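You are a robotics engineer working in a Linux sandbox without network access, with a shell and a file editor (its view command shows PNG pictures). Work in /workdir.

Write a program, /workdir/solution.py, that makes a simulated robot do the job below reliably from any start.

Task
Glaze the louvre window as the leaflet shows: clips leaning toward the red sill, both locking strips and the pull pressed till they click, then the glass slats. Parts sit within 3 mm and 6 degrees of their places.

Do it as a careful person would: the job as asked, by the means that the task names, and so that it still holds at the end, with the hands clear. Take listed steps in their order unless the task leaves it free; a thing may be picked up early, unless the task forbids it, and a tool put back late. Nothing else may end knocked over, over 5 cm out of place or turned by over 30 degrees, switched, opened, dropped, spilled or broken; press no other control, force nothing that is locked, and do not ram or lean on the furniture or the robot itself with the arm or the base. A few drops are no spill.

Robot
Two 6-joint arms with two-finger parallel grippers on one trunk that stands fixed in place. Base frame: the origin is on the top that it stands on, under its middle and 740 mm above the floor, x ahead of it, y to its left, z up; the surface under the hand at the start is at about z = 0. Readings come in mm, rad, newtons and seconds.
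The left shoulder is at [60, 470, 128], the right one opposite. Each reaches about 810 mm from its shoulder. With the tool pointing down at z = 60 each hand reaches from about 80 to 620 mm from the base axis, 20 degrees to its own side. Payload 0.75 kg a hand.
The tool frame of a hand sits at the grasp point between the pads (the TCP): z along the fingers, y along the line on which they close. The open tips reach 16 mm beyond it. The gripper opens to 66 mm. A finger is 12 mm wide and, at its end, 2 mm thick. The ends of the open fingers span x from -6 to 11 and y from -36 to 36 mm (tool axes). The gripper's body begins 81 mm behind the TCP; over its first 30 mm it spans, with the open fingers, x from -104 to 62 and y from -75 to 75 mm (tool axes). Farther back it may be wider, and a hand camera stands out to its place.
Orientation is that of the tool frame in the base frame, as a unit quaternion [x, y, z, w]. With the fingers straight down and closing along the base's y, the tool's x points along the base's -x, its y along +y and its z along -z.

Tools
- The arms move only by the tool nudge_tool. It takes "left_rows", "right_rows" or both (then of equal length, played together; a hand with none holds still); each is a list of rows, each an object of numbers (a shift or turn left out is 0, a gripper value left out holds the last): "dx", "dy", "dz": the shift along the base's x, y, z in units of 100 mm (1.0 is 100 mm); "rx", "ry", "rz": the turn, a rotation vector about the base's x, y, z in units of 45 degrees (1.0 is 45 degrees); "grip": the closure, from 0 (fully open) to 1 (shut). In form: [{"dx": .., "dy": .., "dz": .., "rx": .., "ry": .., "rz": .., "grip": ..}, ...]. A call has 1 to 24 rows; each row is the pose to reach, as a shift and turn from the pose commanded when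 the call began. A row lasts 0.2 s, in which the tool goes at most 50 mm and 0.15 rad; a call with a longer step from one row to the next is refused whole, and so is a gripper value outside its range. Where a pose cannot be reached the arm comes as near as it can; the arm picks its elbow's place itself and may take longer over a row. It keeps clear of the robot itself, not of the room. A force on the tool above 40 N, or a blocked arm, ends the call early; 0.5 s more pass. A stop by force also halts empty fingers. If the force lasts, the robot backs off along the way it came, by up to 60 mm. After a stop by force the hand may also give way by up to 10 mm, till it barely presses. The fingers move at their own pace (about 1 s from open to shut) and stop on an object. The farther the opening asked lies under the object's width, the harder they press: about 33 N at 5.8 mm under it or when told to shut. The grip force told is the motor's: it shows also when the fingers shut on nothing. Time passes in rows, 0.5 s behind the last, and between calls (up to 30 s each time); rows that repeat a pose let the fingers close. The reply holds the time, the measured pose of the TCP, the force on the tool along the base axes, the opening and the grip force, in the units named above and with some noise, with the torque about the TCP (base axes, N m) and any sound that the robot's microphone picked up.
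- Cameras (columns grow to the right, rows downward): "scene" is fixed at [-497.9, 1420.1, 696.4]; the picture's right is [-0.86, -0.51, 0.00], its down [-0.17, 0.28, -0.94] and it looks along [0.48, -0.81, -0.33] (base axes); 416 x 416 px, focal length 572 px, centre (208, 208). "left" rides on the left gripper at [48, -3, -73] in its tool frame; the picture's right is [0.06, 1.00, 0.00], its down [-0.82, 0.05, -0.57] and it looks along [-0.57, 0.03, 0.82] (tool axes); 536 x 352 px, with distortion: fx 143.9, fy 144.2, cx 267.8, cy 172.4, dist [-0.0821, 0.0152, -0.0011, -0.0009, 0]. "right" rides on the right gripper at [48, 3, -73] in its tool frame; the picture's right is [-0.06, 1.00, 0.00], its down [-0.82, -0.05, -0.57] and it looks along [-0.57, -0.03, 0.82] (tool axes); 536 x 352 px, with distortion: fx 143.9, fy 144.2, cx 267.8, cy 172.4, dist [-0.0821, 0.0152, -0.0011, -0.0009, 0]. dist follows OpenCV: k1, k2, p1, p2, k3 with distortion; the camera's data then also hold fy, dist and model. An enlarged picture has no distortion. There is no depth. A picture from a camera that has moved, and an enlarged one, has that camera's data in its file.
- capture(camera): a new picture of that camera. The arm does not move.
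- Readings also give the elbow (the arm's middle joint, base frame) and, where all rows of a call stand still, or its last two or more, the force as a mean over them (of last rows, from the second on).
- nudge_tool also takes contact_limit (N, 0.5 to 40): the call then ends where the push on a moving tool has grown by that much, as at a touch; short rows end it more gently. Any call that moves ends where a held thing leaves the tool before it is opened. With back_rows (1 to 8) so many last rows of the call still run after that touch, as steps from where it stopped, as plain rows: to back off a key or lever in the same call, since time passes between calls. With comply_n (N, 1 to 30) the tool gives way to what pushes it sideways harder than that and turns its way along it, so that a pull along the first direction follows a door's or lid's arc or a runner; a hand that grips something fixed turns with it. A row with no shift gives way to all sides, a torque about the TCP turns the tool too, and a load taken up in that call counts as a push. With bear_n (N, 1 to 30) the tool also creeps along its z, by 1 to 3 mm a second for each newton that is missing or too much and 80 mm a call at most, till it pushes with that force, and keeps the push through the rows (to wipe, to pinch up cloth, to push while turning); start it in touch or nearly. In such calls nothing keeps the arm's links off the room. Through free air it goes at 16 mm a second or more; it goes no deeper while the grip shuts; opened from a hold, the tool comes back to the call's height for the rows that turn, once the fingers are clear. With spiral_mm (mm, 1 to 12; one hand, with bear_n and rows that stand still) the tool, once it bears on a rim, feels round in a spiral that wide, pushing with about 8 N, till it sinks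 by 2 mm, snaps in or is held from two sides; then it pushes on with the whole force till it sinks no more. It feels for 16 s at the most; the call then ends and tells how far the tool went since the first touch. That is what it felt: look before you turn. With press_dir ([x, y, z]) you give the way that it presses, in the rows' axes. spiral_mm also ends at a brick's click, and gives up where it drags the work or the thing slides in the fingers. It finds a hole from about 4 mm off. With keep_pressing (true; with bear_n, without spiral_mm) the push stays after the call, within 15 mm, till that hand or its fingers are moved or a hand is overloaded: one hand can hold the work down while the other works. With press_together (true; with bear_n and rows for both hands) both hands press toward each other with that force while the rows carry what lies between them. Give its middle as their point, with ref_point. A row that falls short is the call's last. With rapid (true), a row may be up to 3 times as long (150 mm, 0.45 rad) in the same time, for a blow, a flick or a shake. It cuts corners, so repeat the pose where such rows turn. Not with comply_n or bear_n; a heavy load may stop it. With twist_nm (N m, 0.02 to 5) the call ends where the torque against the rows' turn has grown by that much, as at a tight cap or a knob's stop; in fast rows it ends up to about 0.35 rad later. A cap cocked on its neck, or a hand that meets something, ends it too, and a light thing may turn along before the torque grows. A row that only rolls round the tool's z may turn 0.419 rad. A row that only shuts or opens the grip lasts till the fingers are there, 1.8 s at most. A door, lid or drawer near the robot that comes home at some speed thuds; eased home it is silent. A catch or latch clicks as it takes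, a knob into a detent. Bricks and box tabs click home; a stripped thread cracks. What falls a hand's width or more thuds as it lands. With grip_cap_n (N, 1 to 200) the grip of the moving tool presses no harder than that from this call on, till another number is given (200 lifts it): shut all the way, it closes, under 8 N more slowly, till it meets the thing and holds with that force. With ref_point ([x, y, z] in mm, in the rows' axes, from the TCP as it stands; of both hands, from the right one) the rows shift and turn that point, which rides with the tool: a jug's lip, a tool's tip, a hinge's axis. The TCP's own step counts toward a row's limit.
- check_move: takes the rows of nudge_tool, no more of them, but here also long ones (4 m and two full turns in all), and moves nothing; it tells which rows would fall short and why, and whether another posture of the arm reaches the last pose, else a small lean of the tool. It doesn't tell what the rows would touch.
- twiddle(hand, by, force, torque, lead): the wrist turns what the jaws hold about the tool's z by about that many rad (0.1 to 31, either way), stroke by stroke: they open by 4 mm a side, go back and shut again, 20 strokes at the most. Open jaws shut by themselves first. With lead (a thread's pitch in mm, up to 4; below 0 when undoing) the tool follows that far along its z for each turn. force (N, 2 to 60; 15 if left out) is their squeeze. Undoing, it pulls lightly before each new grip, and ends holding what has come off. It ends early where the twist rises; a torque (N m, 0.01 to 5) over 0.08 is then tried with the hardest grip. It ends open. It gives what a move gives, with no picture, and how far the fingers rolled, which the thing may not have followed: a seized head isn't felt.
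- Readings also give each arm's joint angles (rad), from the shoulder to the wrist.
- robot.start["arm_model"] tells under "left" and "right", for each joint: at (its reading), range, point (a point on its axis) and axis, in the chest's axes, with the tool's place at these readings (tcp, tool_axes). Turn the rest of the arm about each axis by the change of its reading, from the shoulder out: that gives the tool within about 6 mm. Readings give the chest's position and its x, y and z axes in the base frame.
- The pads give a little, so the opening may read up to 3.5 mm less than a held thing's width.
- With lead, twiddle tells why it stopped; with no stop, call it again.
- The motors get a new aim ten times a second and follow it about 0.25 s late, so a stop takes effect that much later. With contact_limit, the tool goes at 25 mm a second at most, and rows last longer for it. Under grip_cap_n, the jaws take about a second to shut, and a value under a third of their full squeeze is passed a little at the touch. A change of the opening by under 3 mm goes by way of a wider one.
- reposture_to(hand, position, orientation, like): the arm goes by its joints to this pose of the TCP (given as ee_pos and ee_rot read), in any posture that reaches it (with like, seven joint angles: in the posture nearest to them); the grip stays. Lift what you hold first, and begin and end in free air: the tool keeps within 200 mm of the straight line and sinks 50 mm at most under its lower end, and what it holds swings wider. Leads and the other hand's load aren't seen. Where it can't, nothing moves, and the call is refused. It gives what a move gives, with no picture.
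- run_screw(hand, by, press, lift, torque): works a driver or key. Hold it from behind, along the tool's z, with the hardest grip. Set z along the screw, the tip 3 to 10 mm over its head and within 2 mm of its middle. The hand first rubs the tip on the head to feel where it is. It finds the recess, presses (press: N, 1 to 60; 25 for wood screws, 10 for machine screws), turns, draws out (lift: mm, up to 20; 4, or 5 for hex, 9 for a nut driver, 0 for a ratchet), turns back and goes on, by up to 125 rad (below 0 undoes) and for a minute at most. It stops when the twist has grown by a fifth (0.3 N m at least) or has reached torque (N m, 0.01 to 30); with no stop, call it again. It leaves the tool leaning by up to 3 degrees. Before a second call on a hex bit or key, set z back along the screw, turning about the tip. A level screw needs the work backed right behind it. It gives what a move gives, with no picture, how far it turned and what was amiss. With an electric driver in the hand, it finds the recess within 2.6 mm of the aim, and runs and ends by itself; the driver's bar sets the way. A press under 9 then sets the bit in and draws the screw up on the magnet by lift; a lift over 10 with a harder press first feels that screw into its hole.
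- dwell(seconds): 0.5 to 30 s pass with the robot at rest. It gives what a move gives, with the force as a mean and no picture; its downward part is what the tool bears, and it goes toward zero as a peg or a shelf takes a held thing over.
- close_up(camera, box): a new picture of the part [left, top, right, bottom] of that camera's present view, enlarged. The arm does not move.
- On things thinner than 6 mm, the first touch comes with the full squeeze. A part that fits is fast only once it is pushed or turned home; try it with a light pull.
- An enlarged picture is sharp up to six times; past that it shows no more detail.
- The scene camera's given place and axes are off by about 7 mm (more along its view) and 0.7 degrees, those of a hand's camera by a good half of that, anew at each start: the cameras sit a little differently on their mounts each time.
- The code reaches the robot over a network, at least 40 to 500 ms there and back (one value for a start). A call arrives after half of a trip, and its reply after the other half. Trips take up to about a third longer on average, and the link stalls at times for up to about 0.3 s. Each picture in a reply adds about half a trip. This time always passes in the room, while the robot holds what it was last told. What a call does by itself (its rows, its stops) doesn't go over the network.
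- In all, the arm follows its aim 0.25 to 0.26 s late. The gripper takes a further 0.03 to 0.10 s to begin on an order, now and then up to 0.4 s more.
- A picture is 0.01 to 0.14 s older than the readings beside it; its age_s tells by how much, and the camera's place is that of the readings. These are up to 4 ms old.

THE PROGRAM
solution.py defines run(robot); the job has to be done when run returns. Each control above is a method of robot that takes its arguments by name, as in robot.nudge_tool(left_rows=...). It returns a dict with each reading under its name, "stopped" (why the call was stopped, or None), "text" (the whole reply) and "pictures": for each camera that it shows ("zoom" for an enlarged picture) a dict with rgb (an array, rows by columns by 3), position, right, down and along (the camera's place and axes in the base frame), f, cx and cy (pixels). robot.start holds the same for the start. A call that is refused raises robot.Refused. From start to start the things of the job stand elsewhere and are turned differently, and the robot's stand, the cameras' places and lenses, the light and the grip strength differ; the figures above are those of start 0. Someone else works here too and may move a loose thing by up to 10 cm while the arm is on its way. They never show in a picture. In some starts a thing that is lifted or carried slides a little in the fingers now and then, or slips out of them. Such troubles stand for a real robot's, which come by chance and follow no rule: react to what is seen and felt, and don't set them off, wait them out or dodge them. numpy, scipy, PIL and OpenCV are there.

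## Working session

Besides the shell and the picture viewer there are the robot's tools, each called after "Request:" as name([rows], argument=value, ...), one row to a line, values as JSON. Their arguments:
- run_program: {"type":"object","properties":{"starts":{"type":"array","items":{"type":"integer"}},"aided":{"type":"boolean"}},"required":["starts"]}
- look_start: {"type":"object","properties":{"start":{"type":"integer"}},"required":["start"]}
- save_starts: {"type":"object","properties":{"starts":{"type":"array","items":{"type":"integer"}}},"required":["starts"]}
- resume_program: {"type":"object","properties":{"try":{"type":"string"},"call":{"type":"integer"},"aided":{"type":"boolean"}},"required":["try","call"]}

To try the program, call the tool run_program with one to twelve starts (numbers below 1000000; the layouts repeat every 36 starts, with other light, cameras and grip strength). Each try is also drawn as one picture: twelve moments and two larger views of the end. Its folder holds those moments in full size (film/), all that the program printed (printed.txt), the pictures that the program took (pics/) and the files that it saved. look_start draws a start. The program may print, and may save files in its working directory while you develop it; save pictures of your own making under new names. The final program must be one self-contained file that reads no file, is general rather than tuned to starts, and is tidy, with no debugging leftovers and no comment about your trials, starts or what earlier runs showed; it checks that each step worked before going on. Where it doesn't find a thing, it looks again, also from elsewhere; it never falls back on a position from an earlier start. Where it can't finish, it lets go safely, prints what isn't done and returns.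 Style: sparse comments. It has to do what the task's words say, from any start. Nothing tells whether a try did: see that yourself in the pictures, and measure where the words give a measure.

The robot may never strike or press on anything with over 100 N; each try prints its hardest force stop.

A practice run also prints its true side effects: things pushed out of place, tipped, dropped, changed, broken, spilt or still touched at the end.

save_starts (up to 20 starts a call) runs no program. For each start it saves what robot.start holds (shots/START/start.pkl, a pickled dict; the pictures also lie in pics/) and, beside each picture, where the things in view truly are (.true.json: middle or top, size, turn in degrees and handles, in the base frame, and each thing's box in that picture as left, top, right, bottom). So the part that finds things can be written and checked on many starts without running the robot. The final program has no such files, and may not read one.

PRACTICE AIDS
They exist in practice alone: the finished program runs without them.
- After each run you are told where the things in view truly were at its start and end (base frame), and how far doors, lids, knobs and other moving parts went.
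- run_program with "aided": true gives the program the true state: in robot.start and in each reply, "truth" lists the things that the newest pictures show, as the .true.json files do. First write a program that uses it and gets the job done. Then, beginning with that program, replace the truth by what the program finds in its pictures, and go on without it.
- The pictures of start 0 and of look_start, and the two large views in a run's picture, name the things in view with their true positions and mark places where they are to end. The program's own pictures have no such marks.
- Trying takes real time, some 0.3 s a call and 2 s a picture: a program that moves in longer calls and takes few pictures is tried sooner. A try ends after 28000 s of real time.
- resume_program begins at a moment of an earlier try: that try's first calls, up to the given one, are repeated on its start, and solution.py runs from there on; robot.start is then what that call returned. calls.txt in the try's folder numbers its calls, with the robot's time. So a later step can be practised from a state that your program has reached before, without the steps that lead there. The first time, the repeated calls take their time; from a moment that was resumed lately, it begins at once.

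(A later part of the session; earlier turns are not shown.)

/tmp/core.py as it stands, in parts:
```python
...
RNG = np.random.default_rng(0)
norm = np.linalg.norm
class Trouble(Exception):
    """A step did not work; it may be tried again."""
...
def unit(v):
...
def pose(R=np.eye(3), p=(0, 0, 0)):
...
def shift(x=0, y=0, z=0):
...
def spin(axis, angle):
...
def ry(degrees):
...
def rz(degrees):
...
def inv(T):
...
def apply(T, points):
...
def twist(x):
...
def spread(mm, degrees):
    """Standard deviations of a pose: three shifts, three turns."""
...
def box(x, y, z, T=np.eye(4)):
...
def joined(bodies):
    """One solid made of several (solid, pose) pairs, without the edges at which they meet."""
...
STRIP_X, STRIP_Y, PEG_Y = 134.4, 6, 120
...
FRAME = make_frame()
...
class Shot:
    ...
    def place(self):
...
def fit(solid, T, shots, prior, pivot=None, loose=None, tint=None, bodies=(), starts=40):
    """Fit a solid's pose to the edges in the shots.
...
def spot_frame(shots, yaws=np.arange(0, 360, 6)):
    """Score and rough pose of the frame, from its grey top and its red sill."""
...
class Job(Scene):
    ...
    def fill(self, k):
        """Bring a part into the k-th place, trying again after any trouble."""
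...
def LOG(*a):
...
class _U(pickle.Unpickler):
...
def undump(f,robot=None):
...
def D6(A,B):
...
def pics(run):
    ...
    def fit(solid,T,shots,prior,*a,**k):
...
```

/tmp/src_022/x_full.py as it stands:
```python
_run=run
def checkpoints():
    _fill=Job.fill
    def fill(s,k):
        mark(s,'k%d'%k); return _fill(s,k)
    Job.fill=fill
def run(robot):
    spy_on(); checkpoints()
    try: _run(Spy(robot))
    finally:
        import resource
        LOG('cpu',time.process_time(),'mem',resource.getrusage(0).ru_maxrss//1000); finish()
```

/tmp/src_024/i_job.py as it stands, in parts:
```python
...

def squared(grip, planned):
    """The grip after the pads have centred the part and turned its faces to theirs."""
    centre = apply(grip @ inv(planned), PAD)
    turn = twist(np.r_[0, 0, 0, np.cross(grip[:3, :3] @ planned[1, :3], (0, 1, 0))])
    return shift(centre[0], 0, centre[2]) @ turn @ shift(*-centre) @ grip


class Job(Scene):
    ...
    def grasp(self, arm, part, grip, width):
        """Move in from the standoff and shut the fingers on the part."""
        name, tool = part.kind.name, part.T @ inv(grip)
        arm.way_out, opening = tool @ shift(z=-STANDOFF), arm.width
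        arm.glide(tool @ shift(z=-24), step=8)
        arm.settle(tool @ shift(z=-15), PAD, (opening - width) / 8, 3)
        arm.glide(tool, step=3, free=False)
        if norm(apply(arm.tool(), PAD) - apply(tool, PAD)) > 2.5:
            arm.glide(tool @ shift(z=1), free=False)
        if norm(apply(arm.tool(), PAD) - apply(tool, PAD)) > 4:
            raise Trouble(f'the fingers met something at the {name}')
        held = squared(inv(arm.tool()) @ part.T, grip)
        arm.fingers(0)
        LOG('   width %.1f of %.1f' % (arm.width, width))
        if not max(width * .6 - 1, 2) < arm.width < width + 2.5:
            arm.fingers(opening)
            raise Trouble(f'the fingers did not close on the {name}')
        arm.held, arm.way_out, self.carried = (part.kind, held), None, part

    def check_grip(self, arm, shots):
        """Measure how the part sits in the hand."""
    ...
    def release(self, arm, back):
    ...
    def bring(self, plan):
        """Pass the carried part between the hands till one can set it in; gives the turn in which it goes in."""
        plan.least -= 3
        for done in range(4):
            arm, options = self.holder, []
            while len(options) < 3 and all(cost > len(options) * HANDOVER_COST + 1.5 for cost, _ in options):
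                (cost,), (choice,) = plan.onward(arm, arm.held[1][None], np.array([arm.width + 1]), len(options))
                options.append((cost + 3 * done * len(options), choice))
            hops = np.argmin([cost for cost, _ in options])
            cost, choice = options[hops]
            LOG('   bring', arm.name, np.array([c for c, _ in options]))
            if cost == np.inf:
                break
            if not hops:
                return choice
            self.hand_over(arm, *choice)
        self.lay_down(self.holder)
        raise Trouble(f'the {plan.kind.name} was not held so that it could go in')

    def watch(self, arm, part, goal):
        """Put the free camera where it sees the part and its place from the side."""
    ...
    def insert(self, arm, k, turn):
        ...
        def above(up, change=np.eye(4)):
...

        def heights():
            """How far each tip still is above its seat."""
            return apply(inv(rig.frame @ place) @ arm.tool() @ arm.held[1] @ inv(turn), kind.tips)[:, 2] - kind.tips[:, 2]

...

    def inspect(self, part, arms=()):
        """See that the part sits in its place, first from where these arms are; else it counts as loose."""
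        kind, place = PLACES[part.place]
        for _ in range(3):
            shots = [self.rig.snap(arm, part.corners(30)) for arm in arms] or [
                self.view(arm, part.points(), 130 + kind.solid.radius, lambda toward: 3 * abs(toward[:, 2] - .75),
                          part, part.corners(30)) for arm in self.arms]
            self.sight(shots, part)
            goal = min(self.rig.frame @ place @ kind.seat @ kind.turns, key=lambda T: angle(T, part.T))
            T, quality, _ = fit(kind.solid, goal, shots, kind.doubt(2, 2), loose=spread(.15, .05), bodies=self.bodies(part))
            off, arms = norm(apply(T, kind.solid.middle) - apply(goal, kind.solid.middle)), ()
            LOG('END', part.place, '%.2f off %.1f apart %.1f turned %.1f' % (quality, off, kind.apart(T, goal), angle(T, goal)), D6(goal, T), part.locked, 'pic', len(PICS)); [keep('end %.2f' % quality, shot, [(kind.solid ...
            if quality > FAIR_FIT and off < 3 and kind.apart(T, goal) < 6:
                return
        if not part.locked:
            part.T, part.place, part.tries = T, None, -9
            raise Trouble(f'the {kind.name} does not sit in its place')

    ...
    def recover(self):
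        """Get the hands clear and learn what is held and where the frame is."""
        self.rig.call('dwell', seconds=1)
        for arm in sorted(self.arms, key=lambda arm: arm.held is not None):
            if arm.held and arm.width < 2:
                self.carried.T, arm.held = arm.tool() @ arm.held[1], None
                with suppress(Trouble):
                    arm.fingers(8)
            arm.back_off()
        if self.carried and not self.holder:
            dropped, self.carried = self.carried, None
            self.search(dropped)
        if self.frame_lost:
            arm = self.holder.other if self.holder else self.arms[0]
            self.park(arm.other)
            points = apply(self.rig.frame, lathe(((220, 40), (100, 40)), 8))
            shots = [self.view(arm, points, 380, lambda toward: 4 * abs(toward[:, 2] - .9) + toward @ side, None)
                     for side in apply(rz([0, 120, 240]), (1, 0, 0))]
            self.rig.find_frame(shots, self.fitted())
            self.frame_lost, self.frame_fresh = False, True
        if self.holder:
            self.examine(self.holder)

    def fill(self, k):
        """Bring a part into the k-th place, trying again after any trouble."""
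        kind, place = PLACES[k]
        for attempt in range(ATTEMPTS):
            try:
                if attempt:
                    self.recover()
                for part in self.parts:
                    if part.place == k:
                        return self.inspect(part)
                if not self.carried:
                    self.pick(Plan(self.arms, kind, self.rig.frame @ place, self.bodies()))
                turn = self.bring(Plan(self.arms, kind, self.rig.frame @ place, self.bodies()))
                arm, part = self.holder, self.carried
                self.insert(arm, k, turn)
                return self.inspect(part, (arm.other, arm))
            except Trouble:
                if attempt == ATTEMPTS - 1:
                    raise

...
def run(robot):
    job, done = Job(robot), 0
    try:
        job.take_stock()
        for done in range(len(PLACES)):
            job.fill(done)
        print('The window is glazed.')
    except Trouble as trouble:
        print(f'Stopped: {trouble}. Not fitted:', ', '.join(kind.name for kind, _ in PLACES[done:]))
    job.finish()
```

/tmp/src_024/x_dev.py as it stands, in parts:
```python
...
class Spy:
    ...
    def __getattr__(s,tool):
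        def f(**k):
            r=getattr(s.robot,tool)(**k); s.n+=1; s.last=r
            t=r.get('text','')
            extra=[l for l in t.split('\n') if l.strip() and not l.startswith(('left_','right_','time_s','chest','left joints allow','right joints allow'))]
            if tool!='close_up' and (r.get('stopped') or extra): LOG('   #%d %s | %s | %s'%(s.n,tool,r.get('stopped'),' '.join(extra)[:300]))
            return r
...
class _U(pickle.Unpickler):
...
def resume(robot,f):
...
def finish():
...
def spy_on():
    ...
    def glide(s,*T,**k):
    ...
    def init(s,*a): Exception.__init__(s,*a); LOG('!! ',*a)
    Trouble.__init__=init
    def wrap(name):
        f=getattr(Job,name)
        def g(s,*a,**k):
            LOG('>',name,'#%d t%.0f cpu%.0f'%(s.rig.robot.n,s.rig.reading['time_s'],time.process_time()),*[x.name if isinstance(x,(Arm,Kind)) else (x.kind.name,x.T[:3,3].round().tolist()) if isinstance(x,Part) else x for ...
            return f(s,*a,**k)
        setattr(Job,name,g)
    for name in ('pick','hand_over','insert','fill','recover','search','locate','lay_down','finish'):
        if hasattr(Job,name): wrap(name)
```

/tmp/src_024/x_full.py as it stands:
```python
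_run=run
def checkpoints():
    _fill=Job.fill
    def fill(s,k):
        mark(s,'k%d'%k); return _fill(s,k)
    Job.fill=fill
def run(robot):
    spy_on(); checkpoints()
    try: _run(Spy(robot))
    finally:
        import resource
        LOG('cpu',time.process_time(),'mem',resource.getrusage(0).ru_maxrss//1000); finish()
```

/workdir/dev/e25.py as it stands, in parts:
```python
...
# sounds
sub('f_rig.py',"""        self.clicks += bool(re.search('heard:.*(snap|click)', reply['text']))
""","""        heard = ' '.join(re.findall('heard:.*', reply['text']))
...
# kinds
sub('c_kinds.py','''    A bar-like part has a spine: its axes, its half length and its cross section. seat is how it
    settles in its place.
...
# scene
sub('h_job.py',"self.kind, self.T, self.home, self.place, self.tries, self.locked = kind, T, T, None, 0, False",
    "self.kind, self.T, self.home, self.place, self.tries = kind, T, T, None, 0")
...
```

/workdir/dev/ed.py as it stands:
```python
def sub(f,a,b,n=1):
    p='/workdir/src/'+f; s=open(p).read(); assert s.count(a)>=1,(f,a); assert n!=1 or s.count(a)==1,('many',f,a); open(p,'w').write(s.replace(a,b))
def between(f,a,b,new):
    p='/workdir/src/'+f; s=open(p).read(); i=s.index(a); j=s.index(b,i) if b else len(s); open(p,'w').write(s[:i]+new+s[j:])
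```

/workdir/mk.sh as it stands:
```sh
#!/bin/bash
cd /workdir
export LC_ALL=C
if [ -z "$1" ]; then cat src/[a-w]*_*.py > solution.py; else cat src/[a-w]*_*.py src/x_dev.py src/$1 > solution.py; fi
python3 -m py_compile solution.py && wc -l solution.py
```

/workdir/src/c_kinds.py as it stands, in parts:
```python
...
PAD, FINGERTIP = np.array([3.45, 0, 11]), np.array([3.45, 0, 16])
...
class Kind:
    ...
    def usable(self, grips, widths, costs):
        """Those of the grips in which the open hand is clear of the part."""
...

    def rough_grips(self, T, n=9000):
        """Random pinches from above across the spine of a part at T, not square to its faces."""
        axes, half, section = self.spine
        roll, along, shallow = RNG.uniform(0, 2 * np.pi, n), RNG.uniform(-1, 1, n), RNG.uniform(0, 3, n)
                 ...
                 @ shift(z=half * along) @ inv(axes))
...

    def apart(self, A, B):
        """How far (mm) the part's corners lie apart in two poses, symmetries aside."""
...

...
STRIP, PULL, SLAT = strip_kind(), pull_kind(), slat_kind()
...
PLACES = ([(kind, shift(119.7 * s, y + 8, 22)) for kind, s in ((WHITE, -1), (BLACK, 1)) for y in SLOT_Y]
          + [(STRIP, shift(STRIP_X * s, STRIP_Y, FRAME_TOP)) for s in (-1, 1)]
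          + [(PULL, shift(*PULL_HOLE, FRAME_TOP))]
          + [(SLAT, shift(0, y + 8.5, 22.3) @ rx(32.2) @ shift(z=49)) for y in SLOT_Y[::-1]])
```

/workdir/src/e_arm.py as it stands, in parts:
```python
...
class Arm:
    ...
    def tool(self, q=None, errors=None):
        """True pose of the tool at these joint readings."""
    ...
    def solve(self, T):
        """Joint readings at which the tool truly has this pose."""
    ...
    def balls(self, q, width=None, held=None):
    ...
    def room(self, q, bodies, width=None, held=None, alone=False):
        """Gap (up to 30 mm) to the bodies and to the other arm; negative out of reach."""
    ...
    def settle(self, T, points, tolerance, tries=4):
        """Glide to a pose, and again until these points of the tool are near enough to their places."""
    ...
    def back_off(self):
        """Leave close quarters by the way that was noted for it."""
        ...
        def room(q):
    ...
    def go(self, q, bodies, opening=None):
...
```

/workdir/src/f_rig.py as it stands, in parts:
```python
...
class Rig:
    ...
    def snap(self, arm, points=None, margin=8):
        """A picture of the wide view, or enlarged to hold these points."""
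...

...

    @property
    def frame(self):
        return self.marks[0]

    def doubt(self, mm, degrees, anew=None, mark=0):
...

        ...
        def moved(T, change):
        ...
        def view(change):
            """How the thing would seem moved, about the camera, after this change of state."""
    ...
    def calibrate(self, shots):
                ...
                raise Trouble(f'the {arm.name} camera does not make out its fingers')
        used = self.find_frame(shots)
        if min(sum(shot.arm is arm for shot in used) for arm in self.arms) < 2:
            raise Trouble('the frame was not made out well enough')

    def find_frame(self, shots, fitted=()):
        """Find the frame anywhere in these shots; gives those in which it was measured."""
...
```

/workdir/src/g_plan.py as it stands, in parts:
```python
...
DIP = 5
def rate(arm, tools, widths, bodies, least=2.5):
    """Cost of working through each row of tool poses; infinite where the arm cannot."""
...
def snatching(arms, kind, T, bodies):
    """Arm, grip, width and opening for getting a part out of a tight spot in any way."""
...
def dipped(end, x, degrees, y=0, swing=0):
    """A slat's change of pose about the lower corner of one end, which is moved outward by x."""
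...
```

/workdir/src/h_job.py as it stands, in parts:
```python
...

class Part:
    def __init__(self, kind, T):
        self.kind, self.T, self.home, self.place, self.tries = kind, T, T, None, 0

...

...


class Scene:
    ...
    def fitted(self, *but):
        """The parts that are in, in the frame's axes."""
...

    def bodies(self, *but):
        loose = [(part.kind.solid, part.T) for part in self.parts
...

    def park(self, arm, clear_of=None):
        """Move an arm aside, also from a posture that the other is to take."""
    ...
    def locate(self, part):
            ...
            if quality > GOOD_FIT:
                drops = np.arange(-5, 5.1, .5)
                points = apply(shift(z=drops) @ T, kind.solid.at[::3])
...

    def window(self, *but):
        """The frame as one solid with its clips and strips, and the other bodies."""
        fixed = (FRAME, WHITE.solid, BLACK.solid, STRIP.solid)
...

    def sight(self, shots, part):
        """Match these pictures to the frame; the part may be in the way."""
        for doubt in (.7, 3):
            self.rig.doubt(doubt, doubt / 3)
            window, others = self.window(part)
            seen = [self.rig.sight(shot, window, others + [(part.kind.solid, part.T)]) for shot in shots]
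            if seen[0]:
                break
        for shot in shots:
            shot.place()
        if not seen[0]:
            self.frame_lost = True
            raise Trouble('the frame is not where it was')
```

```bash
cd /workdir/dev; cat > e25b.py <<'E'
from ed import *
between('h_job.py','    def bodies(self, *but):','    def park(','''    def surroundings(self, *but):
        return self.furniture + [(part.kind.solid, part.T) for part in self.parts
                                 if part.place is None and part not in but and part is not self.carried]

    def bodies(self, *but):
        window = [(FRAME, np.eye(4))] + self.fitted(*but)
        return [(solid, self.rig.frame @ T) for solid, T in window] + self.surroundings(*but)

    def window(self, *but):
        """The frame as one solid with its clips and strips."""
        return joined([(FRAME, np.eye(4))] + [body for body in self.fitted(*but) if body[0] not in LOOSE_FITS])

    def screens(self, frame, *but):
        """What may hide that solid, if the frame is here."""
        return [(solid, frame @ T) for solid, T in self.fitted(*but) if solid in LOOSE_FITS] + self.surroundings(*but)

''')
sub('h_job.py',"\n\nclass Part:","LOOSE_FITS = (PULL.solid, SLAT.solid)\n\n\nclass Part:")
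between('h_job.py','    def window(self, *but):\n        """The frame as one solid with its clips and strips, and',None,'''    def sight(self, shots, part):
        """Match these pictures to the frame; the part may be in the way."""
        rig, window = self.rig, self.window(part)
        for doubt in (.7, 3):
            rig.doubt(doubt, doubt / 3)
            seen = [rig.sight(shot, window, self.screens(rig.frame, part) + [(part.kind.solid, part.T)]) for shot in shots]
            if seen[0]:
                break
        for shot in shots:
            shot.place()
        if not seen[0]:
            self.frame_lost = True
            raise Trouble('the frame is not where it was')

    def regain_frame(self, shots):
        """Find the frame in these pictures after it has moved."""
        rig, window, best = self.rig, self.window(), (0, None)
        roughs = rig.frame, spot_frame(shots)[1]
        for (x, y), rough in product(((0, 0), (-13, 0), (13, 0), (0, -13), (0, 13), (-26, 0), (26, 0)), roughs):
            guess = rough @ shift(x, y)
            T, quality, _ = fit(window, guess, shots, spread((4, 4, .1), (.02, .02, 1.5)), guess, spread(.8, .2),
                                bodies=self.screens(guess), starts=100)
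            LOG('   regain %.2f' % quality, x, y, D6(rig.frame, T))
            best = max(best, (quality, T), key=lambda found: found[0])
            if quality > .75:
                break
        if best[0] < .58:
            raise Trouble('the frame was not made out')
        rig.doubt(2, .7, shift(*best[1][:2, 3]) @ spin(2, np.arctan2(best[1][1, 0], best[1][0, 0])))
        for shot in shots:
            rig.sight(shot, window, self.screens(rig.frame))
        self.frame_lost, self.frame_fresh = False, True
''')
E
python3 e25b.py; cat > m4.py <<'E'
from h import *
import re
core.LOG=lambda *a: print(*a)
for s,ks in ((78,[9]),):
    run=f'024_start{s}'; P=pics(run)
    job=undump(f'/workdir/runs/{run}/k9.pkl')[0]
    wide=[(i,sh) for i,(t,sh,b) in enumerate(P) if t.startswith('sight') and i>175 and sh.camera[2,3]>300]
    groups=[];last=None
    for i,sh in wide:
        if last is None or i-last>1: groups.append([])
        if not any(np.allclose(sh.q,o.q) for o in groups[-1]): groups[-1].append(sh)
        last=i
    print([len(g) for g in groups])
    for g in groups[:4]:
        job=undump(f'/workdir/runs/{run}/k9.pkl')[0]
        for sh in g: sh.arm=job.arms[sh.arm.name=='right']; sh.place()
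        t=time.time()
        try: job.regain_frame(g)
        except Trouble as e: print(e)
        print('time',time.time()-t)
E
OMP_NUM_THREADS=1 python3 m4.py
```

```text
[2, 2, 1, 1, 1, 2, 3, 3, 2, 2, 2]
   regain 0.74 0 0 [-1.78 13.18  0.03  0.    0.   -0.06]
   regain 0.41 0 0 [17.45 14.5   0.01 -0.   -0.   -0.04]
   regain 0.74 -13 0 [-2.32 13.26  0.03  0.    0.   -0.09]
   regain 0.74 -13 0 [-1.93 13.95  0.03  0.    0.   -0.09]
   regain 0.43 13 0 [17.41 13.67  0.02 -0.   -0.    0.02]
   regain 0.43 13 0 [20.34 14.56  0.   -0.   -0.   -0.19]
   regain 0.42 0 -13 [ -1.86 -16.04   0.02   0.     0.    -0.13]
   regain 0.42 0 -13 [17.41 13.94  0.01 -0.   -0.   -0.02]
   regain 0.74 0 13 [-1.89 13.75  0.03  0.    0.   -0.08]
   regain 0.27 0 13 [13.77 28.99 -0.01 -0.    0.   -1.76]
   regain 0.29 -26 0 [-25.28  -7.38   0.    -0.01  -0.     0.61]
   regain 0.74 -26 0 [-2.47 14.15  0.03  0.    0.   -0.1 ]
   regain 0.40 26 0 [26.7  13.22  0.02 -0.    0.   -0.13]
   regain 0.34 26 0 [39.66 14.35  0.01 -0.    0.   -0.22]
time 12.004137754440308
   regain 0.72 0 0 [-1.7  12.37  0.01  0.    0.   -0.01]
   regain 0.48 0 0 [17.72 14.    0.01  0.   -0.    0.09]
   regain 0.45 -13 0 [-5.09 -7.13  0.02 -0.   -0.    0.29]
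   regain 0.72 -13 0 [-1.94 13.14  0.01  0.    0.   -0.07]
   regain 0.47 13 0 [17.81 13.17  0.01 -0.   -0.    0.17]
   regain 0.49 13 0 [23.19 14.33  0.   -0.   -0.   -0.13]
   regain 0.45 0 -13 [-4.1  -7.98  0.02 -0.   -0.    0.35]
   regain 0.47 0 -13 [17.66 13.42  0.01 -0.   -0.    0.14]
   regain 0.73 0 13 [-1.85 12.93  0.01  0.    0.   -0.03]
   regain 0.36 0 13 [17.74 20.89 -0.    0.   -0.    0.13]
   regain 0.39 -26 0 [-25.22  -8.71  -0.01  -0.     0.    -0.05]
   regain 0.72 -26 0 [-2.73 13.27  0.01  0.    0.   -0.1 ]
   regain 0.48 26 0 [23.43 13.55  0.   -0.   -0.   -0.09]
   regain 0.40 26 0 [38.73 13.92  0.01  0.   -0.   -0.12]
time 13.123327016830444
   regain 0.78 0 0 [-3.35 14.2   0.02 -0.    0.   -0.24]
time 1.2651386260986328
   regain 0.72 0 0 [-0.11 12.4   0.01 -0.    0.   -0.14]
   regain 0.41 0 0 [18.18 14.22  0.01 -0.    0.   -0.31]
   regain 0.72 -13 0 [-0.93 12.49  0.01 -0.    0.01 -0.21]
   regain 0.73 -13 0 [-0.24 13.32  0.01  0.    0.   -0.22]
   regain 0.43 13 0 [19.96 12.73  0.02 -0.    0.    0.05]
   regain 0.39 13 0 [23.41 14.33  0.   -0.    0.   -0.25]
   regain 0.43 0 -13 [-5.72 -7.55 -0.   -0.01 -0.    0.01]
   regain 0.33 0 -13 [17.09 -8.17  0.01 -0.    0.   -0.28]
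   regain 0.73 0 13 [-0.23 13.4   0.01  0.    0.   -0.2 ]
   regain 0.41 0 13 [17.83 15.34  0.01  0.    0.   -0.24]
   regain 0.39 -26 0 [-25.67  -7.51  -0.    -0.     0.    -0.03]
   regain 0.72 -26 0 [-1.16 13.51  0.01  0.    0.01 -0.28]
   regain 0.40 26 0 [25.31 12.73  0.01 -0.    0.    0.1 ]
   regain 0.36 26 0 [39.36 13.7   0.01 -0.    0.    0.06]
time 6.356795310974121
```

```bash
cd /workdir/dev; cat > e25c.py <<'E'
from ed import *
sub('h_job.py',"if quality > .75:","if quality > .68:")
between('f_rig.py',"        used = self.find_frame(shots)\n",None,'''        for shot in shots:
            shot.place()
        score, frame = max((spot_frame([shot]) for shot in shots), key=lambda found: found[0])
        if score < .45:
            raise Trouble('the frame is not in sight')
        self.doubt(40, 8, frame)
        yaws = np.degrees(np.arctan2(frame[1, 0], frame[0, 0])) + np.arange(-12, 13, 4)
        spotted = sorted(((*spot_frame([shot], yaws), shot) for shot in shots), key=lambda found: -found[0])
        used = []
        for score, guess, shot in spotted:
            before = shot.camera
            shot.place()
            guess = shot.camera @ inv(before) @ guess
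            if score > .3 and norm(guess[:3, 3] - self.frame[:3, 3]) < 110 and self.sight(shot, guess=guess):
                used.append(shot)
        used += [shot for shot in shots if used and shot not in used and self.sight(shot)]
        if min(sum(shot.arm is arm for shot in used) for arm in self.arms) < 2:
            raise Trouble('the frame was not made out well enough')
''')
sub('i_job.py',"""            shots = [self.view(arm, points, 380, lambda toward: 4 * abs(toward[:, 2] - .9) + toward @ side, None)
                     for side in apply(rz([0, 120, 240]), (1, 0, 0))]
            self.rig.find_frame(shots, self.fitted())
            self.frame_lost, self.frame_fresh = False, True
""","""            self.regain_frame([self.view(arm, points, 380, lambda toward: 4 * abs(toward[:, 2] - .9) + toward @ side, None)
                               for side in apply(rz([0, 120, 240]), (1, 0, 0))])
""")
sub('i_job.py','''    @property
    def holder(self):
        return next((arm for arm in self.arms if arm.held), None)
''','''    failures = 0  # tries at setting the carried part in, with its present grip

    @property
    def holder(self):
        return next((arm for arm in self.arms if arm.held), None)

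    @property
    def locked(self):
        """Whether a click has been heard for each strip and pull that is in."""
        return self.rig.clicks >= sum(bool(part.kind.buttons) for part in self.parts if part.place is not None)
''')
sub('i_job.py',"arm.held, arm.way_out, self.carried = (part.kind, held), None, part","arm.held, arm.way_out, self.carried, self.failures = (part.kind, held), None, part, 0")
sub('i_job.py',"options.append((cost + 3 * done * len(options), choice))","options.append((cost + (3 * done * len(options) if options else 2.5 * self.failures), choice))")
between('i_job.py',"        def heights():","    def inspect(",'''        def offsets():
            """How far each tip still is from its seat."""
            return apply(inv(rig.frame @ place) @ arm.tool() @ arm.held[1] @ inv(turn), kind.tips) - kind.tips

        def heights():
            return offsets()[:, 2]

        def look():
            part.T = arm.tool() @ arm.held[1]
            shots = [rig.snap(each, box(*zip(low, high), rig.frame @ place)) for each in (arm.other, arm)]
            self.sight(shots, part)
            self.check_grip(arm, shots)
            LOG('   tips', offsets().round(1).tolist())

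        def clicked():
            return bool(kind.buttons) and rig.clicks > clicks

        def enter(attempt):
            """Get the tips in; tells whether they are."""
            if kind is SLAT:
                self.enter_slat(arm, above, (-1) ** attempt, (0, 2, -2, -3.5, 3.5)[attempt])
                look()
                return heights().max() < kind.travel - 6
            self.enter_pegs(arm, above, heights, kind, apply(arm.held[1] @ inv(turn), kind.tips))
            for reach in (7, 10, None) if kind is STRIP else ():
                if not clicked():
                    look()
                if clicked() or not reach or not heights().min() < kind.travel - 3 < heights().max():
                    break
                self.swing(arm, above, kind.tips[heights().argmin()], reach)
            return clicked() or heights().max() < kind.travel - (3 if kind is STRIP else 1.5)

        self.failures += 1
        self.park(arm.other, arm.solve(above(kind.aloft)))
        arm.go(arm.solve(above(kind.aloft)), self.bodies())
        part.T, clicks = arm.tool() @ arm.held[1], rig.clicks
        if not self.frame_fresh:
            self.sight([rig.snap(arm)], part)
        arm.way_out, self.frame_fresh = above(kind.aloft), False
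        arm.glide(above(kind.travel + 30), above(kind.travel + 10), step=9)
        self.watch(arm.other, part, rig.frame @ place)
        for attempt in range(5):
            look()
            if enter(attempt):
                for depth in (3,) if kind is STRIP else (3, 7):
                    if not (clicked() if kind.buttons else heights().mean() < (3 if kind is SLAT else 1.5)):
                        arm.glide(above(-depth, shift(*offsets().mean(0)[:2])), step=2.5, free=False)
                        LOG('   heights', heights())
                if clicked() or heights().mean() < 4:
                    arm.glide(arm.tool(), free=False)
                    part.T, part.place, self.carried = arm.tool() @ arm.held[1], k, None
                    return self.release(arm, 35)
            arm.glide(shift(*(rig.frame @ place)[:3, 2] * (kind.travel + 10 - heights().min())) @ arm.tool(), free=False)
        self.frame_lost = True
        raise Trouble(f'the {kind.name} does not go in')

    @staticmethod
    def enter_pegs(arm, above, heights, kind, tips):
        """Lower the tips into their holes; where they land on the rim, feel round for them."""
        arm.glide(above(kind.travel + 6), step=2)
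        arm.settle(above(kind.travel + 2.5), tips, 1, 3)
        arm.glide(above(kind.travel - 5), step=1.5, free=False)
        LOG('   heights', heights())
        for radius in (1.8, 3, 4.2):
            if heights().mean() > kind.travel - 2.2:
                ring = apply(rz(np.linspace(0, 360, round(6 + 2 * radius)) + 90 * radius), (radius, 0, 0))
                arm.glide(*above(kind.travel - 5, pose(p=ring)), above(kind.travel - 5), step=9, free=False)
                LOG('   wiggled', heights())

    @staticmethod
    def swing(arm, above, peg, reach):
        """Swing a strip about the peg that is in, so that the other drops in too."""
        turns = spin(2, np.array([1, -1, 0]) * reach / (2 * PEG_Y))
        arm.glide(*above(2, shift(*peg) @ turns @ shift(*-peg)), step=1.2, free=False)

    @staticmethod
    def enter_slat(arm, above, end, aside):
        """Dip one corner into its clip, slide it against the web, then lower the other; each sways to find its groove."""
        share = np.linspace(0, 1, 17)[1:]
        sway = np.sin(4 * np.pi * share)
        arm.glide(above(78, dipped(end, -5, DIP, aside)))
        arm.settle(above(72, dipped(end, -5, DIP, aside)), PAD, 1.2, 2)
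        arm.glide(*above(72 - 12 * share, dipped(end, -5, DIP, aside + 2.5 * sway)),
                  *above(55, dipped(end, np.array([-5, 3]), DIP, aside)),
                  *above(55, dipped(end, 2.5, DIP - 3.5 * share, aside, sway)), above(54), step=2.5, free=False)

    def press(self, part, button):
        """Press on a fitted part with the shut fingers, harder and harder till it clicks."""
        n, clicks = 500, self.rig.clicks
        lean, (way, roll) = RNG.uniform(0, 40, n), RNG.uniform(0, 360, (2, n))
        tools = self.rig.frame @ PLACES[part.place][1] @ shift(*button) @ rz(way) @ ry(180 + lean) @ rz(roll) @ shift(*-FINGERTIP)
        rows = shift(z=np.array([0, 30, 70])) @ tools[:, None]
        costs = np.array([rate(arm, rows, np.zeros(n), self.bodies(part), 0) + (lean / 25) ** 2
                          + .3 * abs(arm.solve(tools) - arm.q).max(1) for arm in self.arms])
        if costs.min() == np.inf:
            return
        arm, (tool, _, lifted) = self.arms[costs.argmin() // n], rows[costs.argmin() % n]
        self.park(arm.other, arm.solve(lifted))
        arm.go(arm.solve(lifted), self.bodies(), 0)
        arm.way_out = lifted
        arm.glide(shift(z=15) @ tool, step=8)
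        arm.settle(shift(z=7) @ tool, FINGERTIP, 2, 2)
        for depth in range(2, 24, 3):
            arm.glide(shift(z=-depth) @ tool, step=2.5, free=False)
            if self.rig.clicks > clicks or arm.push > 20:
                break
        arm.back_off()

    def lock(self):
        """Press the strips and the pull, the latest first, while a click is missing."""
        for part in sorted((part for part in self.parts if part.place is not None), key=lambda part: -part.place):
            for button in part.kind.buttons:
                if not self.locked:
                    self.press(part, button)

''')
sub('i_job.py',"        if not part.locked:\n","        if not (kind.buttons and self.locked):\n")
sub('i_job.py',", D6(goal, T), part.locked,",", D6(goal, T), self.rig.clicks,")
sub('i_job.py',"""                    if part.place == k:
                        return self.inspect(part)
""","""                    if part.place == k:
                        self.lock()
                        return self.inspect(part)
""")
sub('i_job.py',"""                return self.inspect(part, (arm.other, arm))
""","""                watching = (arm.other, arm) if self.locked else ()
                self.lock()
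                return self.inspect(part, watching)
""")
sub('i_job.py',"        print('The window is glazed.')\n","        print('The window is glazed.' if job.locked else 'All parts are in, but not every click was heard.')\n")
sub('x_dev.py',"'lay_down','finish')","'lay_down','finish','press')")
E
python3 e25c.py; cd ..; ./mk.sh x_full.py; cd dev; OMP_NUM_THREADS=1 timeout 550 python3 s5.py 1 6 10 11 15 18 19 27 5 12 28 2>&1 | cut -c1-200
```

```text
2213 solution.py
[488, 379, 26, 50]
1 [278. 143.] -89 L0.2 L0.2 L0.2 L0.2 L0.2 L0.2 L1.6 L1.6 L0.0 L0.0(0,0,0) L0.0 L0.2(1,0,0)
6 [356. 185.] 180 L0.2 L0.2 L0.2 L0.2 L0.2 L0.2 L1.9 L1.6 L0.0 L0.0(0,0,0) L0.0 L0.0(0,0,0)
10 [371. -25.] 179 L0.8 R1.2 R0.5 L0.2 L0.2 R0.2 R5.8* R1.7 L0.0 L0.0(0,0,0) L0.0 L0.0(0,0,0)
11 [396. -88.] -89 L0.2 L0.4 L1.2 R0.2 R0.2 R0.2 L2.1 R1.6 R0.0 R0.0(1,1,1) R0.0 R0.0(1,1,1)
15 [289. 124.] -90 L0.2 L0.2 L0.2 L0.2 L0.2 L0.4 L4.0 R1.7 L0.0 L0.0(0,0,0) L0.0 L0.4(0,0,0)
18 [264. 139.] 5 L0.2 L0.2 L0.2 L0.2 L0.2 L0.2 L2.0 L1.6 L0.0 L0.4(1,0,0) R0.0 R0.0(4,4,4)
19 [320. 172.] -88 L0.2 L0.2 L0.2 L0.2 L0.2 L0.2 L2.3 L1.6 L0.0 L0.0(0,0,0) L0.0 L0.0(0,0,0)
27 [353.  87.] -92 L0.2 L0.2 L0.2 R0.2 R0.2 R0.5 L1.6 R1.7 L0.0 L0.0(0,0,0) L0.0 L0.0(0,0,0)
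5 [370. 151.] 87 L0.7 L0.2 L0.2 L0.2 L0.2 L0.2 L1.6 L1.6 L0.2 L0.4(1,0,0) L1.4 L4.8(5,5,5)
12 [347.  85.] 0 L0.2 L0.2 L0.2 L1.2 L0.4 L0.2 L1.7 L2.1 R0.0 R0.7(1,1,1) R0.0 R0.0(4,4,4)
28 [346. 102.] 1 R0.2 L0.2 L0.2 L1.0 L0.4 L0.2 L1.7 L1.7 R0.1 L0.7(1,1,1) R0.0 R0.0(4,4,4)
```

```bash
cd /workdir; sed -i 's/else 2.5 \* self.failures/else 2 * self.failures/' src/i_job.py; grep -v 'stops so far' runs/024_start73/log.txt | cut -c1-170 | tail -n +20 | grep -E '^>|!!|seek|plan|snatch|grasp|width' | sed -n '1,70p'
```

```text
   seek white clip 0.85 [ 489.8 -226.6   12. ] tilt 67 low 1.1 pic 0
   plan 5.3 right [  8. -19.  33.] [-0. -1.  0.] 15 28
   #36 r grasp w28.0 z35.0 miss [-1.4  0.2  0.3] [-0.1 -0.  -0.2] F [2. 1. 3.]
   #38 r grasp w28.0 z13.3 miss [ 0.8 -1.1  0.4] [-0.1  0.4  0.1] F [-6. -4.  3.]
   width 14.2 of 15.0
> hand_over #41 t96 cpu36 right
   #46 l grasp w28.0 z177.7 miss [-0.2 -0.7  1.1] [0.1 0.1 0. ] F [1. 0. 3.]
   #48 l grasp w28.0 z157.1 miss [-0.1  0.1  0.7] [0.1 0.1 0.2] F [2. 0. 4.]
   width 14.2 of 15.0
> insert #54 t119 cpu37 left 0
> fill #71 t147 cpu38 1
> pick #71 t147 cpu38
> locate #71 t147 cpu38 ('white clip', [88.0, -323.0, 17.0])
   seek white clip 0.85 [  56.3 -335.1   14.4] tilt 67 low 3.0 pic 11
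   plan inf
   snatch 4.0 right [  5. -14.  28.] [ 0.51 -0.67 -0.54] 20.0 27.0
   #82 r grasp w27.0 z27.4 miss [-0.6  0.2 -0.5] [-0.3 -0.2 -0.1] F [-2.  2.  3.]
   #84 r grasp w25.8 z18.6 miss [-5.1  8.1  3.4] [-1.4 -0.1 -0.1] F [-10.  14.  22.]
   #85 r grasp w25.0 z18.2 miss [-5.6  8.9  3.5] [-1.6 -0.1  0. ] F [-12.  16.  22.]
!!  the fingers met something at the white clip
> recover #85 t181 cpu40
> pick #87 t185 cpu40
> locate #87 t185 cpu40 ('white clip', [286.0, -213.0, 6.0])
   seek white clip 0.93 [ 317.9 -201.8   28.6] tilt 39 low 5.4 pic 14
   plan 5.5 right [  8. -19.  33.] [-0.   -0.98 -0.17] 15 28
   #94 r grasp w28.0 z46.3 miss [-0.6  0.5  0.4] [-0.1  0.  -0.2] F [0. 3. 4.]
   #96 r grasp w28.0 z26.7 miss [-0.5 -1.1 -1.3] [-0.2  0.2 -0.1] F [-5. -6.  3.]
   width 14.2 of 15.0
> hand_over #99 t207 cpu42 right
   #104 l grasp w28.2 z155.8 miss [-0.1  0.3 -0.1] [ 0.1 -0.  -0.1] F [-6.  9. -0.]
   #106 l grasp w28.2 z143.8 miss [0.1 0.4 0.5] [-0.2  0.  -0. ] F [-5.  7.  1.]
   width 14.2 of 15.0
> insert #111 t229 cpu43 left 1
> fill #128 t258 cpu43 2
> pick #128 t258 cpu43
> locate #128 t258 cpu44 ('white clip', [91.0, -325.0, 17.0])
   seek white clip 0.79 [  56.7 -335.4   16.8] tilt 66 low 5.9 pic 25
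   plan inf
   snatch inf left [  8. -19.  33.] [-0.38 -0.13 -0.91] 15.0 27.0
!!  no hand gets at the white clip
> recover #135 t275 cpu45
> pick #136 t278 cpu45
> locate #136 t278 cpu45 ('white clip', [90.0, -324.0, 21.0])
   seek white clip 0.79 [  55.9 -335.9   18.3] tilt 66 low 7.4 pic 27
   plan inf
   snatch inf left [  8. -19.  33.] [-0.39 -0.13 -0.91] 15.0 27.0
!!  no hand gets at the white clip
> recover #140 t283 cpu47
> pick #141 t286 cpu47
> locate #141 t286 cpu47 ('white clip', [90.0, -325.0, 22.0])
   seek white clip 0.81 [  55.4 -335.7   16.7] tilt 66 low 5.6 pic 29
   plan inf
   snatch inf left [  8. -19.  33.] [-0.39 -0.13 -0.91] 15.0 27.0
!!  no hand gets at the white clip
> recover #145 t292 cpu48
> pick #146 t295 cpu48
> locate #146 t295 cpu48 ('white clip', [89.0, -324.0, 20.0])
   seek white clip 0.73 [  55.1 -335.7   17.7] tilt 66 low 6.7 pic 31
   plan inf
   snatch inf left [  8. -19.  33.] [-0.4  -0.12 -0.91] 15.0 27.0
!!  no hand gets at the white clip
> recover #150 t300 cpu50
> pick #151 t303 cpu50
> locate #151 t303 cpu50 ('white clip', [89.0, -325.0, 21.0])
   seek white clip 0.86 [  55.2 -335.8   16.6] tilt 67 low 5.5 pic 33
   plan inf
   snatch inf left [  8. -19.  33.] [-0.37 -0.14 -0.92] 15.0 27.0
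!!  no hand gets at the white clip
> recover #155 t309 cpu52
> pick #156 t312 cpu52
```

View /workdir/runs/024_start73/film.png

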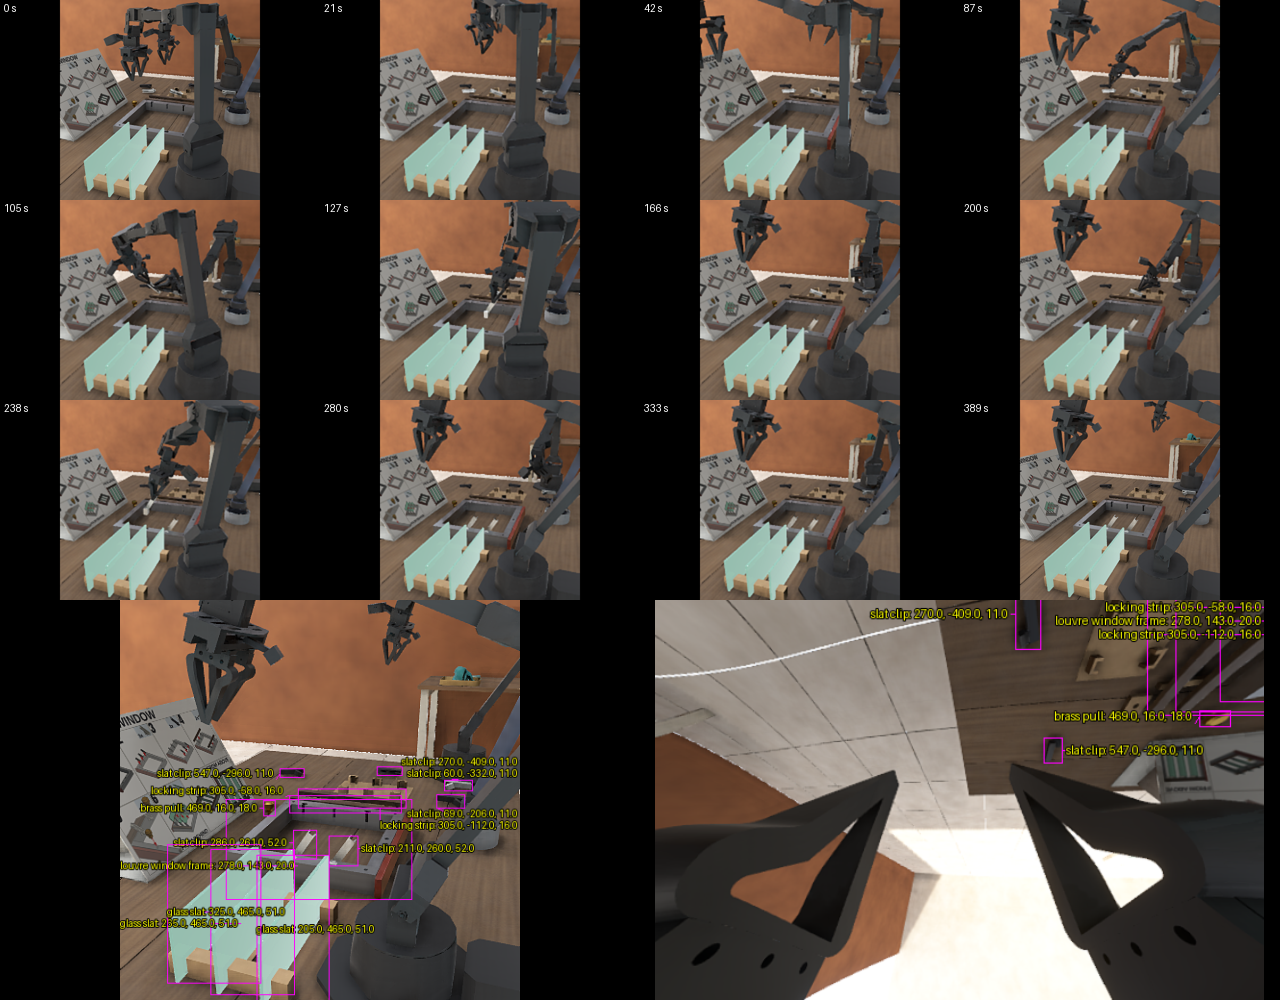

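```bash
cd /workdir/dev; cat r4.py; cat > e25d.py <<'E'
from ed import *
between('c_kinds.py','    def rough_grips(','    def apart(','''    def rough_grips(self, T, n=20000):
        """Random pinches from above across the spine of a part at T; it turns square as the fingers shut."""
        axes, half, section = self.spine
        roll, along, shallow, skew = RNG.uniform((0, -1, 0, -.8), (2 * np.pi, 1, 3, .8), (n, 4)).T
        grips = (shift(*PAD) @ shift(z=shallow) @ spin(2, skew) @ ry(RNG.uniform(0, 360, n)) @ spin(2, roll)
                 @ shift(z=half * along) @ inv(axes))
        widths = abs(np.c_[np.sin(roll), np.cos(roll)]) @ section
        costs = (widths - min(section)) / 8 + shallow / 6 + along ** 2 / 2 + 2 * abs(grips[:, 2, :3] @ axes[:3, 2]) ** 4
        widths = np.round(widths / np.cos(skew) + 12 * abs(np.tan(skew)))
        k = (T @ inv(grips))[:, 2, 2] < -.5
        return self.usable(grips[k], widths[k], (costs + 4 * skew ** 2)[k])

''')
sub('i_job.py','''def squared(grip, planned):
    """The grip after the pads have centred the part and turned its faces to theirs."""
    centre = apply(grip @ inv(planned), PAD)
    turn = twist(np.r_[0, 0, 0, np.cross(grip[:3, :3] @ planned[1, :3], (0, 1, 0))])
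''','''def squared(kind, grip, planned):
    """The grip after the pads have centred the part and turned its faces to theirs."""
    centre, closing = apply(grip @ inv(planned), PAD), planned[1, :3]
    if kind.spine:
        closing = unit(closing - kind.spine[0][:3, 2] * (closing @ kind.spine[0][:3, 2]))
    turn = twist(np.r_[0, 0, 0, np.cross(grip[:3, :3] @ closing, (0, 1, 0))])
''')
sub('i_job.py',"held = squared(inv(arm.tool()) @ part.T, grip)","held = squared(part.kind, inv(arm.tool()) @ part.T, grip)")
sub('i_job.py',"if not max(width * .6 - 1, 2) < arm.width < width + 2.5:","if not max(part.kind.widths.min() * .6 - 1, 2) < arm.width < width + 2.5:")
sub('h_job.py',"drops = np.arange(-5, 5.1, .5)","drops = np.arange(-9, 5.1, .5)")
E
python3 e25d.py; cat > r5.py <<'E'
from h import *
core.LOG=lambda *a: print(*a)
job,_=undump('/workdir/runs/024_start73/k2.pkl')
part=min([p for p in job.parts if p.place is None],key=lambda p:norm(p.T[:2,3]-(80,-325)))
T0=shift(z=-apply(part.T,part.kind.solid.corners)[:,2].min())@part.T
c=apply(T0,part.kind.centre); print(c)
for dy,a in ((0,0),(0,0),(0,30),(0,-30),(0,60),(0,180),(-6,0),(8,0)):
    T=shift(c[0],c[1]+dy)@rz(a)@shift(-c[0],-c[1])@T0
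    t=time.time()
    try:
        arm,grip,w,o=snatching(job.arms,part.kind,T,job.bodies(part))
        tool=T@inv(grip); q=arm.solve(tool)
        cen,rad=arm.balls(q,o); 
        print('   ',dy,a,'gap %.1f'%arm.room(q[None],job.bodies(part),o,alone=True)[0],'table %.1f'%(cen[:,2]-rad).min(),'skew %.0f'%np.degrees(np.arcsin(grip[1,:3]@part.kind.spine[0][:3,2])),q,'t %.1f'%(time.time()-t))
    except Trouble as e: print(e)
E
OMP_NUM_THREADS=1 python3 r5.py
```

```text
from h import *
import core
core.LOG=print
for s,k in ((37,2),(51,6),(45,5),(48,5)):
    fs=sorted(glob.glob(f'/workdir/runs/022_start{s}/k*.pkl'),key=lambda f:int(f.split('/k')[-1][:-4])); k=len(fs)-1
    job,_=undump(fs[-1])
    P=pics(f'022_start{s}'); kind,place=PLACES[k]
    for i in [i for i,p in enumerate(P) if p[0].startswith('seek')][-5::2]:
        T=P[i][2][0][1]
        part=min([p for p in job.parts if p.kind is kind and p.place is None],key=lambda p:norm(p.T[:3,3]-T[:3,3]))
        c=Plan(job.arms,kind,job.rig.frame@place,job.bodies()).first(T,job.bodies(part))[0]
        print(s,k,apply(T,kind.centre),c)
        if c==np.inf:
          try: snatching(job.arms,kind,T,job.bodies(part))
          except Trouble as e: print(e)
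[  66.21 -335.39   11.4 ]
   snatch 2.7 right [ 7. -6. 12.] [-0.1  -0.59 -0.8 ] 38.0 50.0
    0 0 gap 1.9 table -0.1 skew 39 [1.38 0.11 2.4  0.1  1.26 0.54] t 0.9
   snatch 3.1 right [ 7. -9. 16.] [-0.01 -0.56 -0.83] 39.0 51.0
    0 0 gap 1.3 table -0.7 skew 41 [1.47 0.06 2.43 0.07 1.23 0.59] t 0.9
   snatch 0.4 right [  7. -12.  24.] [ 0.05 -0.46 -0.89] 26.0 38.0
    0 30 gap 4.8 table 3.5 skew 21 [ 1.55 -0.04  2.5   0.05  1.15  0.5 ] t 0.9
   snatch -0.0 right [  7. -28.  53.] [ 0.62 -0.33 -0.71] 20.0 32.0
    0 -30 gap 4.3 table 2.3 skew -8 [ 2.19  0.15  2.43 -0.2   1.28  2.77] t 0.9
   snatch 0.5 right [  7. -12.  21.] [-0.1  -0.57 -0.81] 25.0 37.0
    0 60 gap 3.6 table 1.6 skew -23 [1.41 0.06 2.43 0.13 1.25 2.71] t 1.0
   snatch -1.7 right [  7. -24.  42.] [-0.57 -0.15 -0.81] 15.0 27.0
    0 180 gap 4.6 table 3.2 skew 0 [0.85 0.04 2.51 0.47 1.14 0.33] t 1.1
   snatch 4.9 right [ 7. -5. 10.] [-0.  -0.6 -0.8] 39.0 51.0
    -6 0 gap -0.4 table -1.4 skew -41 [ 1.46  0.05  2.44  0.05  1.26 -2.53] t 0.8
   snatch 1.4 right [ 6. -6. 15.] [-0.17 -0.52 -0.84] 38.0 50.0
    8 0 gap 6.7 table 4.7 skew -38 [ 1.34  0.03  2.43  0.16  1.23 -2.7 ] t 0.9
```

```bash
cd /workdir; sed -i "s/'right joints allow'))\]/'right joints allow','stops so far'))]/" src/x_dev.py; grep '== mark' runs/024_start90/log.txt runs/024_start73/log.txt runs/024_start77/log.txt | grep -E 'k(2|6|7|9) '; cat > src/x_res.py <<'E'
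def run(robot):
    spy_on(); checkpoints()
    job=resume(robot,'/workdir/runs/RUN/kFROM.pkl')
    try:
        for k in range(FROM,TO): job.fill(k)
        job.finish(); print('done',job.rig.clicks)
    finally:
        LOG('cpu',time.process_time()); finish()
E
cat > mkres.sh <<'E'
#!/bin/bash
cd /workdir; sed "s/RUN/$1/; s/FROM/$2/g; s/TO)/$3)/" src/x_res.py > src/x_tmp.py; ./mk.sh x_tmp.py; grep "== mark k$2 " runs/$1/log.txt
E
chmod +x mkres.sh; ./mkres.sh 024_start90 6 10
```

```text
runs/024_start90/log.txt:== mark k2 call 124
runs/024_start90/log.txt:== mark k6 call 320
runs/024_start90/log.txt:== mark k7 call 705
runs/024_start90/log.txt:== mark k9 call 773
runs/024_start73/log.txt:== mark k2 call 128
runs/024_start77/log.txt:== mark k2 call 89
runs/024_start77/log.txt:== mark k6 call 267
runs/024_start77/log.txt:== mark k7 call 306
runs/024_start77/log.txt:== mark k9 call 482
2212 solution.py
== mark k6 call 320
```

Request:
resume_program(try="024_start90", call=320)

```text
start 90: the program crashed; ended at 669 s after 0 calls; force stops 0; side effects: none; picture: runs/025_start90/film.png
truly, at the start (base frame, mm): louvre window frame middle [264.0, 139.0, 20.0], turned 5.0 degrees; slat clip middle [64.0, -162.0, 11.0], turned -120.0 degrees; slat clip middle [567.0, -190.0, 11.0], turned 103.0 degrees; slat clip middle [166.0, -353.0, 11.0], turned -95.0 degrees; slat clip middle [418.0, -302.0, 11.0], turned -23.0 degrees; slat clip middle [140.0, -283.0, 12.0], turned 129.0 degrees; slat clip middle [347.0, -314.0, 13.0], turned 75.0 degrees; glass slat middle [205.0, 465.0, 51.0], turned -90.0 degrees; glass slat middle [265.0, 465.0, 51.0], turned -90.0 degrees; glass slat middle [325.0, 465.0, 51.0], turned -90.0 degrees; locking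 strip middle [305.0, -58.0, 16.0], turned -90.0 degrees; locking strip middle [305.0, -112.0, 16.0], turned -90.0 degrees; brass pull middle [508.0, -109.0, 18.0], turned 71.0 degrees; leaflet middle [624.0, 221.0, 133.0], turned -96.0 degrees
truly, at the end (base frame, mm): louvre window frame middle [264.0, 139.0, 20.0], turned 5.0 degrees; slat clip middle [138.0, 213.0, 52.0], turned 5.0 degrees; slat clip middle [145.0, 138.0, 52.0], turned 5.0 degrees; slat clip middle [152.0, 64.0, 52.0], turned 5.0 degrees; slat clip middle [388.0, 85.0, 52.0], turned 5.0 degrees; slat clip middle [381.0, 160.0, 52.0], turned 5.0 degrees; slat clip middle [374.0, 235.0, 52.0], turned 6.0 degrees; glass slat middle [205.0, 465.0, 51.0], turned -90.0 degrees; glass slat middle [265.0, 465.0, 51.0], turned -90.0 degrees; glass slat middle [325.0, 465.0, 51.0], turned -90.0 degrees; locking strip middle [305.0, -58.0, 16.0], turned -90.0 degrees; locking strip middle [305.0, -112.0, 16.0], turned -90.0 degrees; brass pull middle [508.0, -109.0, 18.0], turned 71.0 degrees; leaflet middle [624.0, 221.0, 133.0], turned -96.0 degrees
Traceback (most recent call last):
  File "solution.py", line 2206, in run
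    spy_on(); checkpoints()
              ^^^^^^^^^^^
NameError: name 'checkpoints' is not defined. Did you mean: 'breakpoint'?
```

```bash
cd /workdir; python3 - <<'E'
s=open('src/x_full.py').read()
i=s.index('def checkpoints'); j=s.index('def run(robot)')
open('src/x_dev.py','a').write(s[i:j]); open('src/x_full.py','w').write(s[:i]+s[j:])
E
cat src/x_full.py; ./mkres.sh 024_start90 6 10
```

```text
_run=run
def run(robot):
    spy_on(); checkpoints()
    try: _run(Spy(robot))
    finally:
        import resource
        LOG('cpu',time.process_time(),'mem',resource.getrusage(0).ru_maxrss//1000); finish()
2217 solution.py
== mark k6 call 320
```

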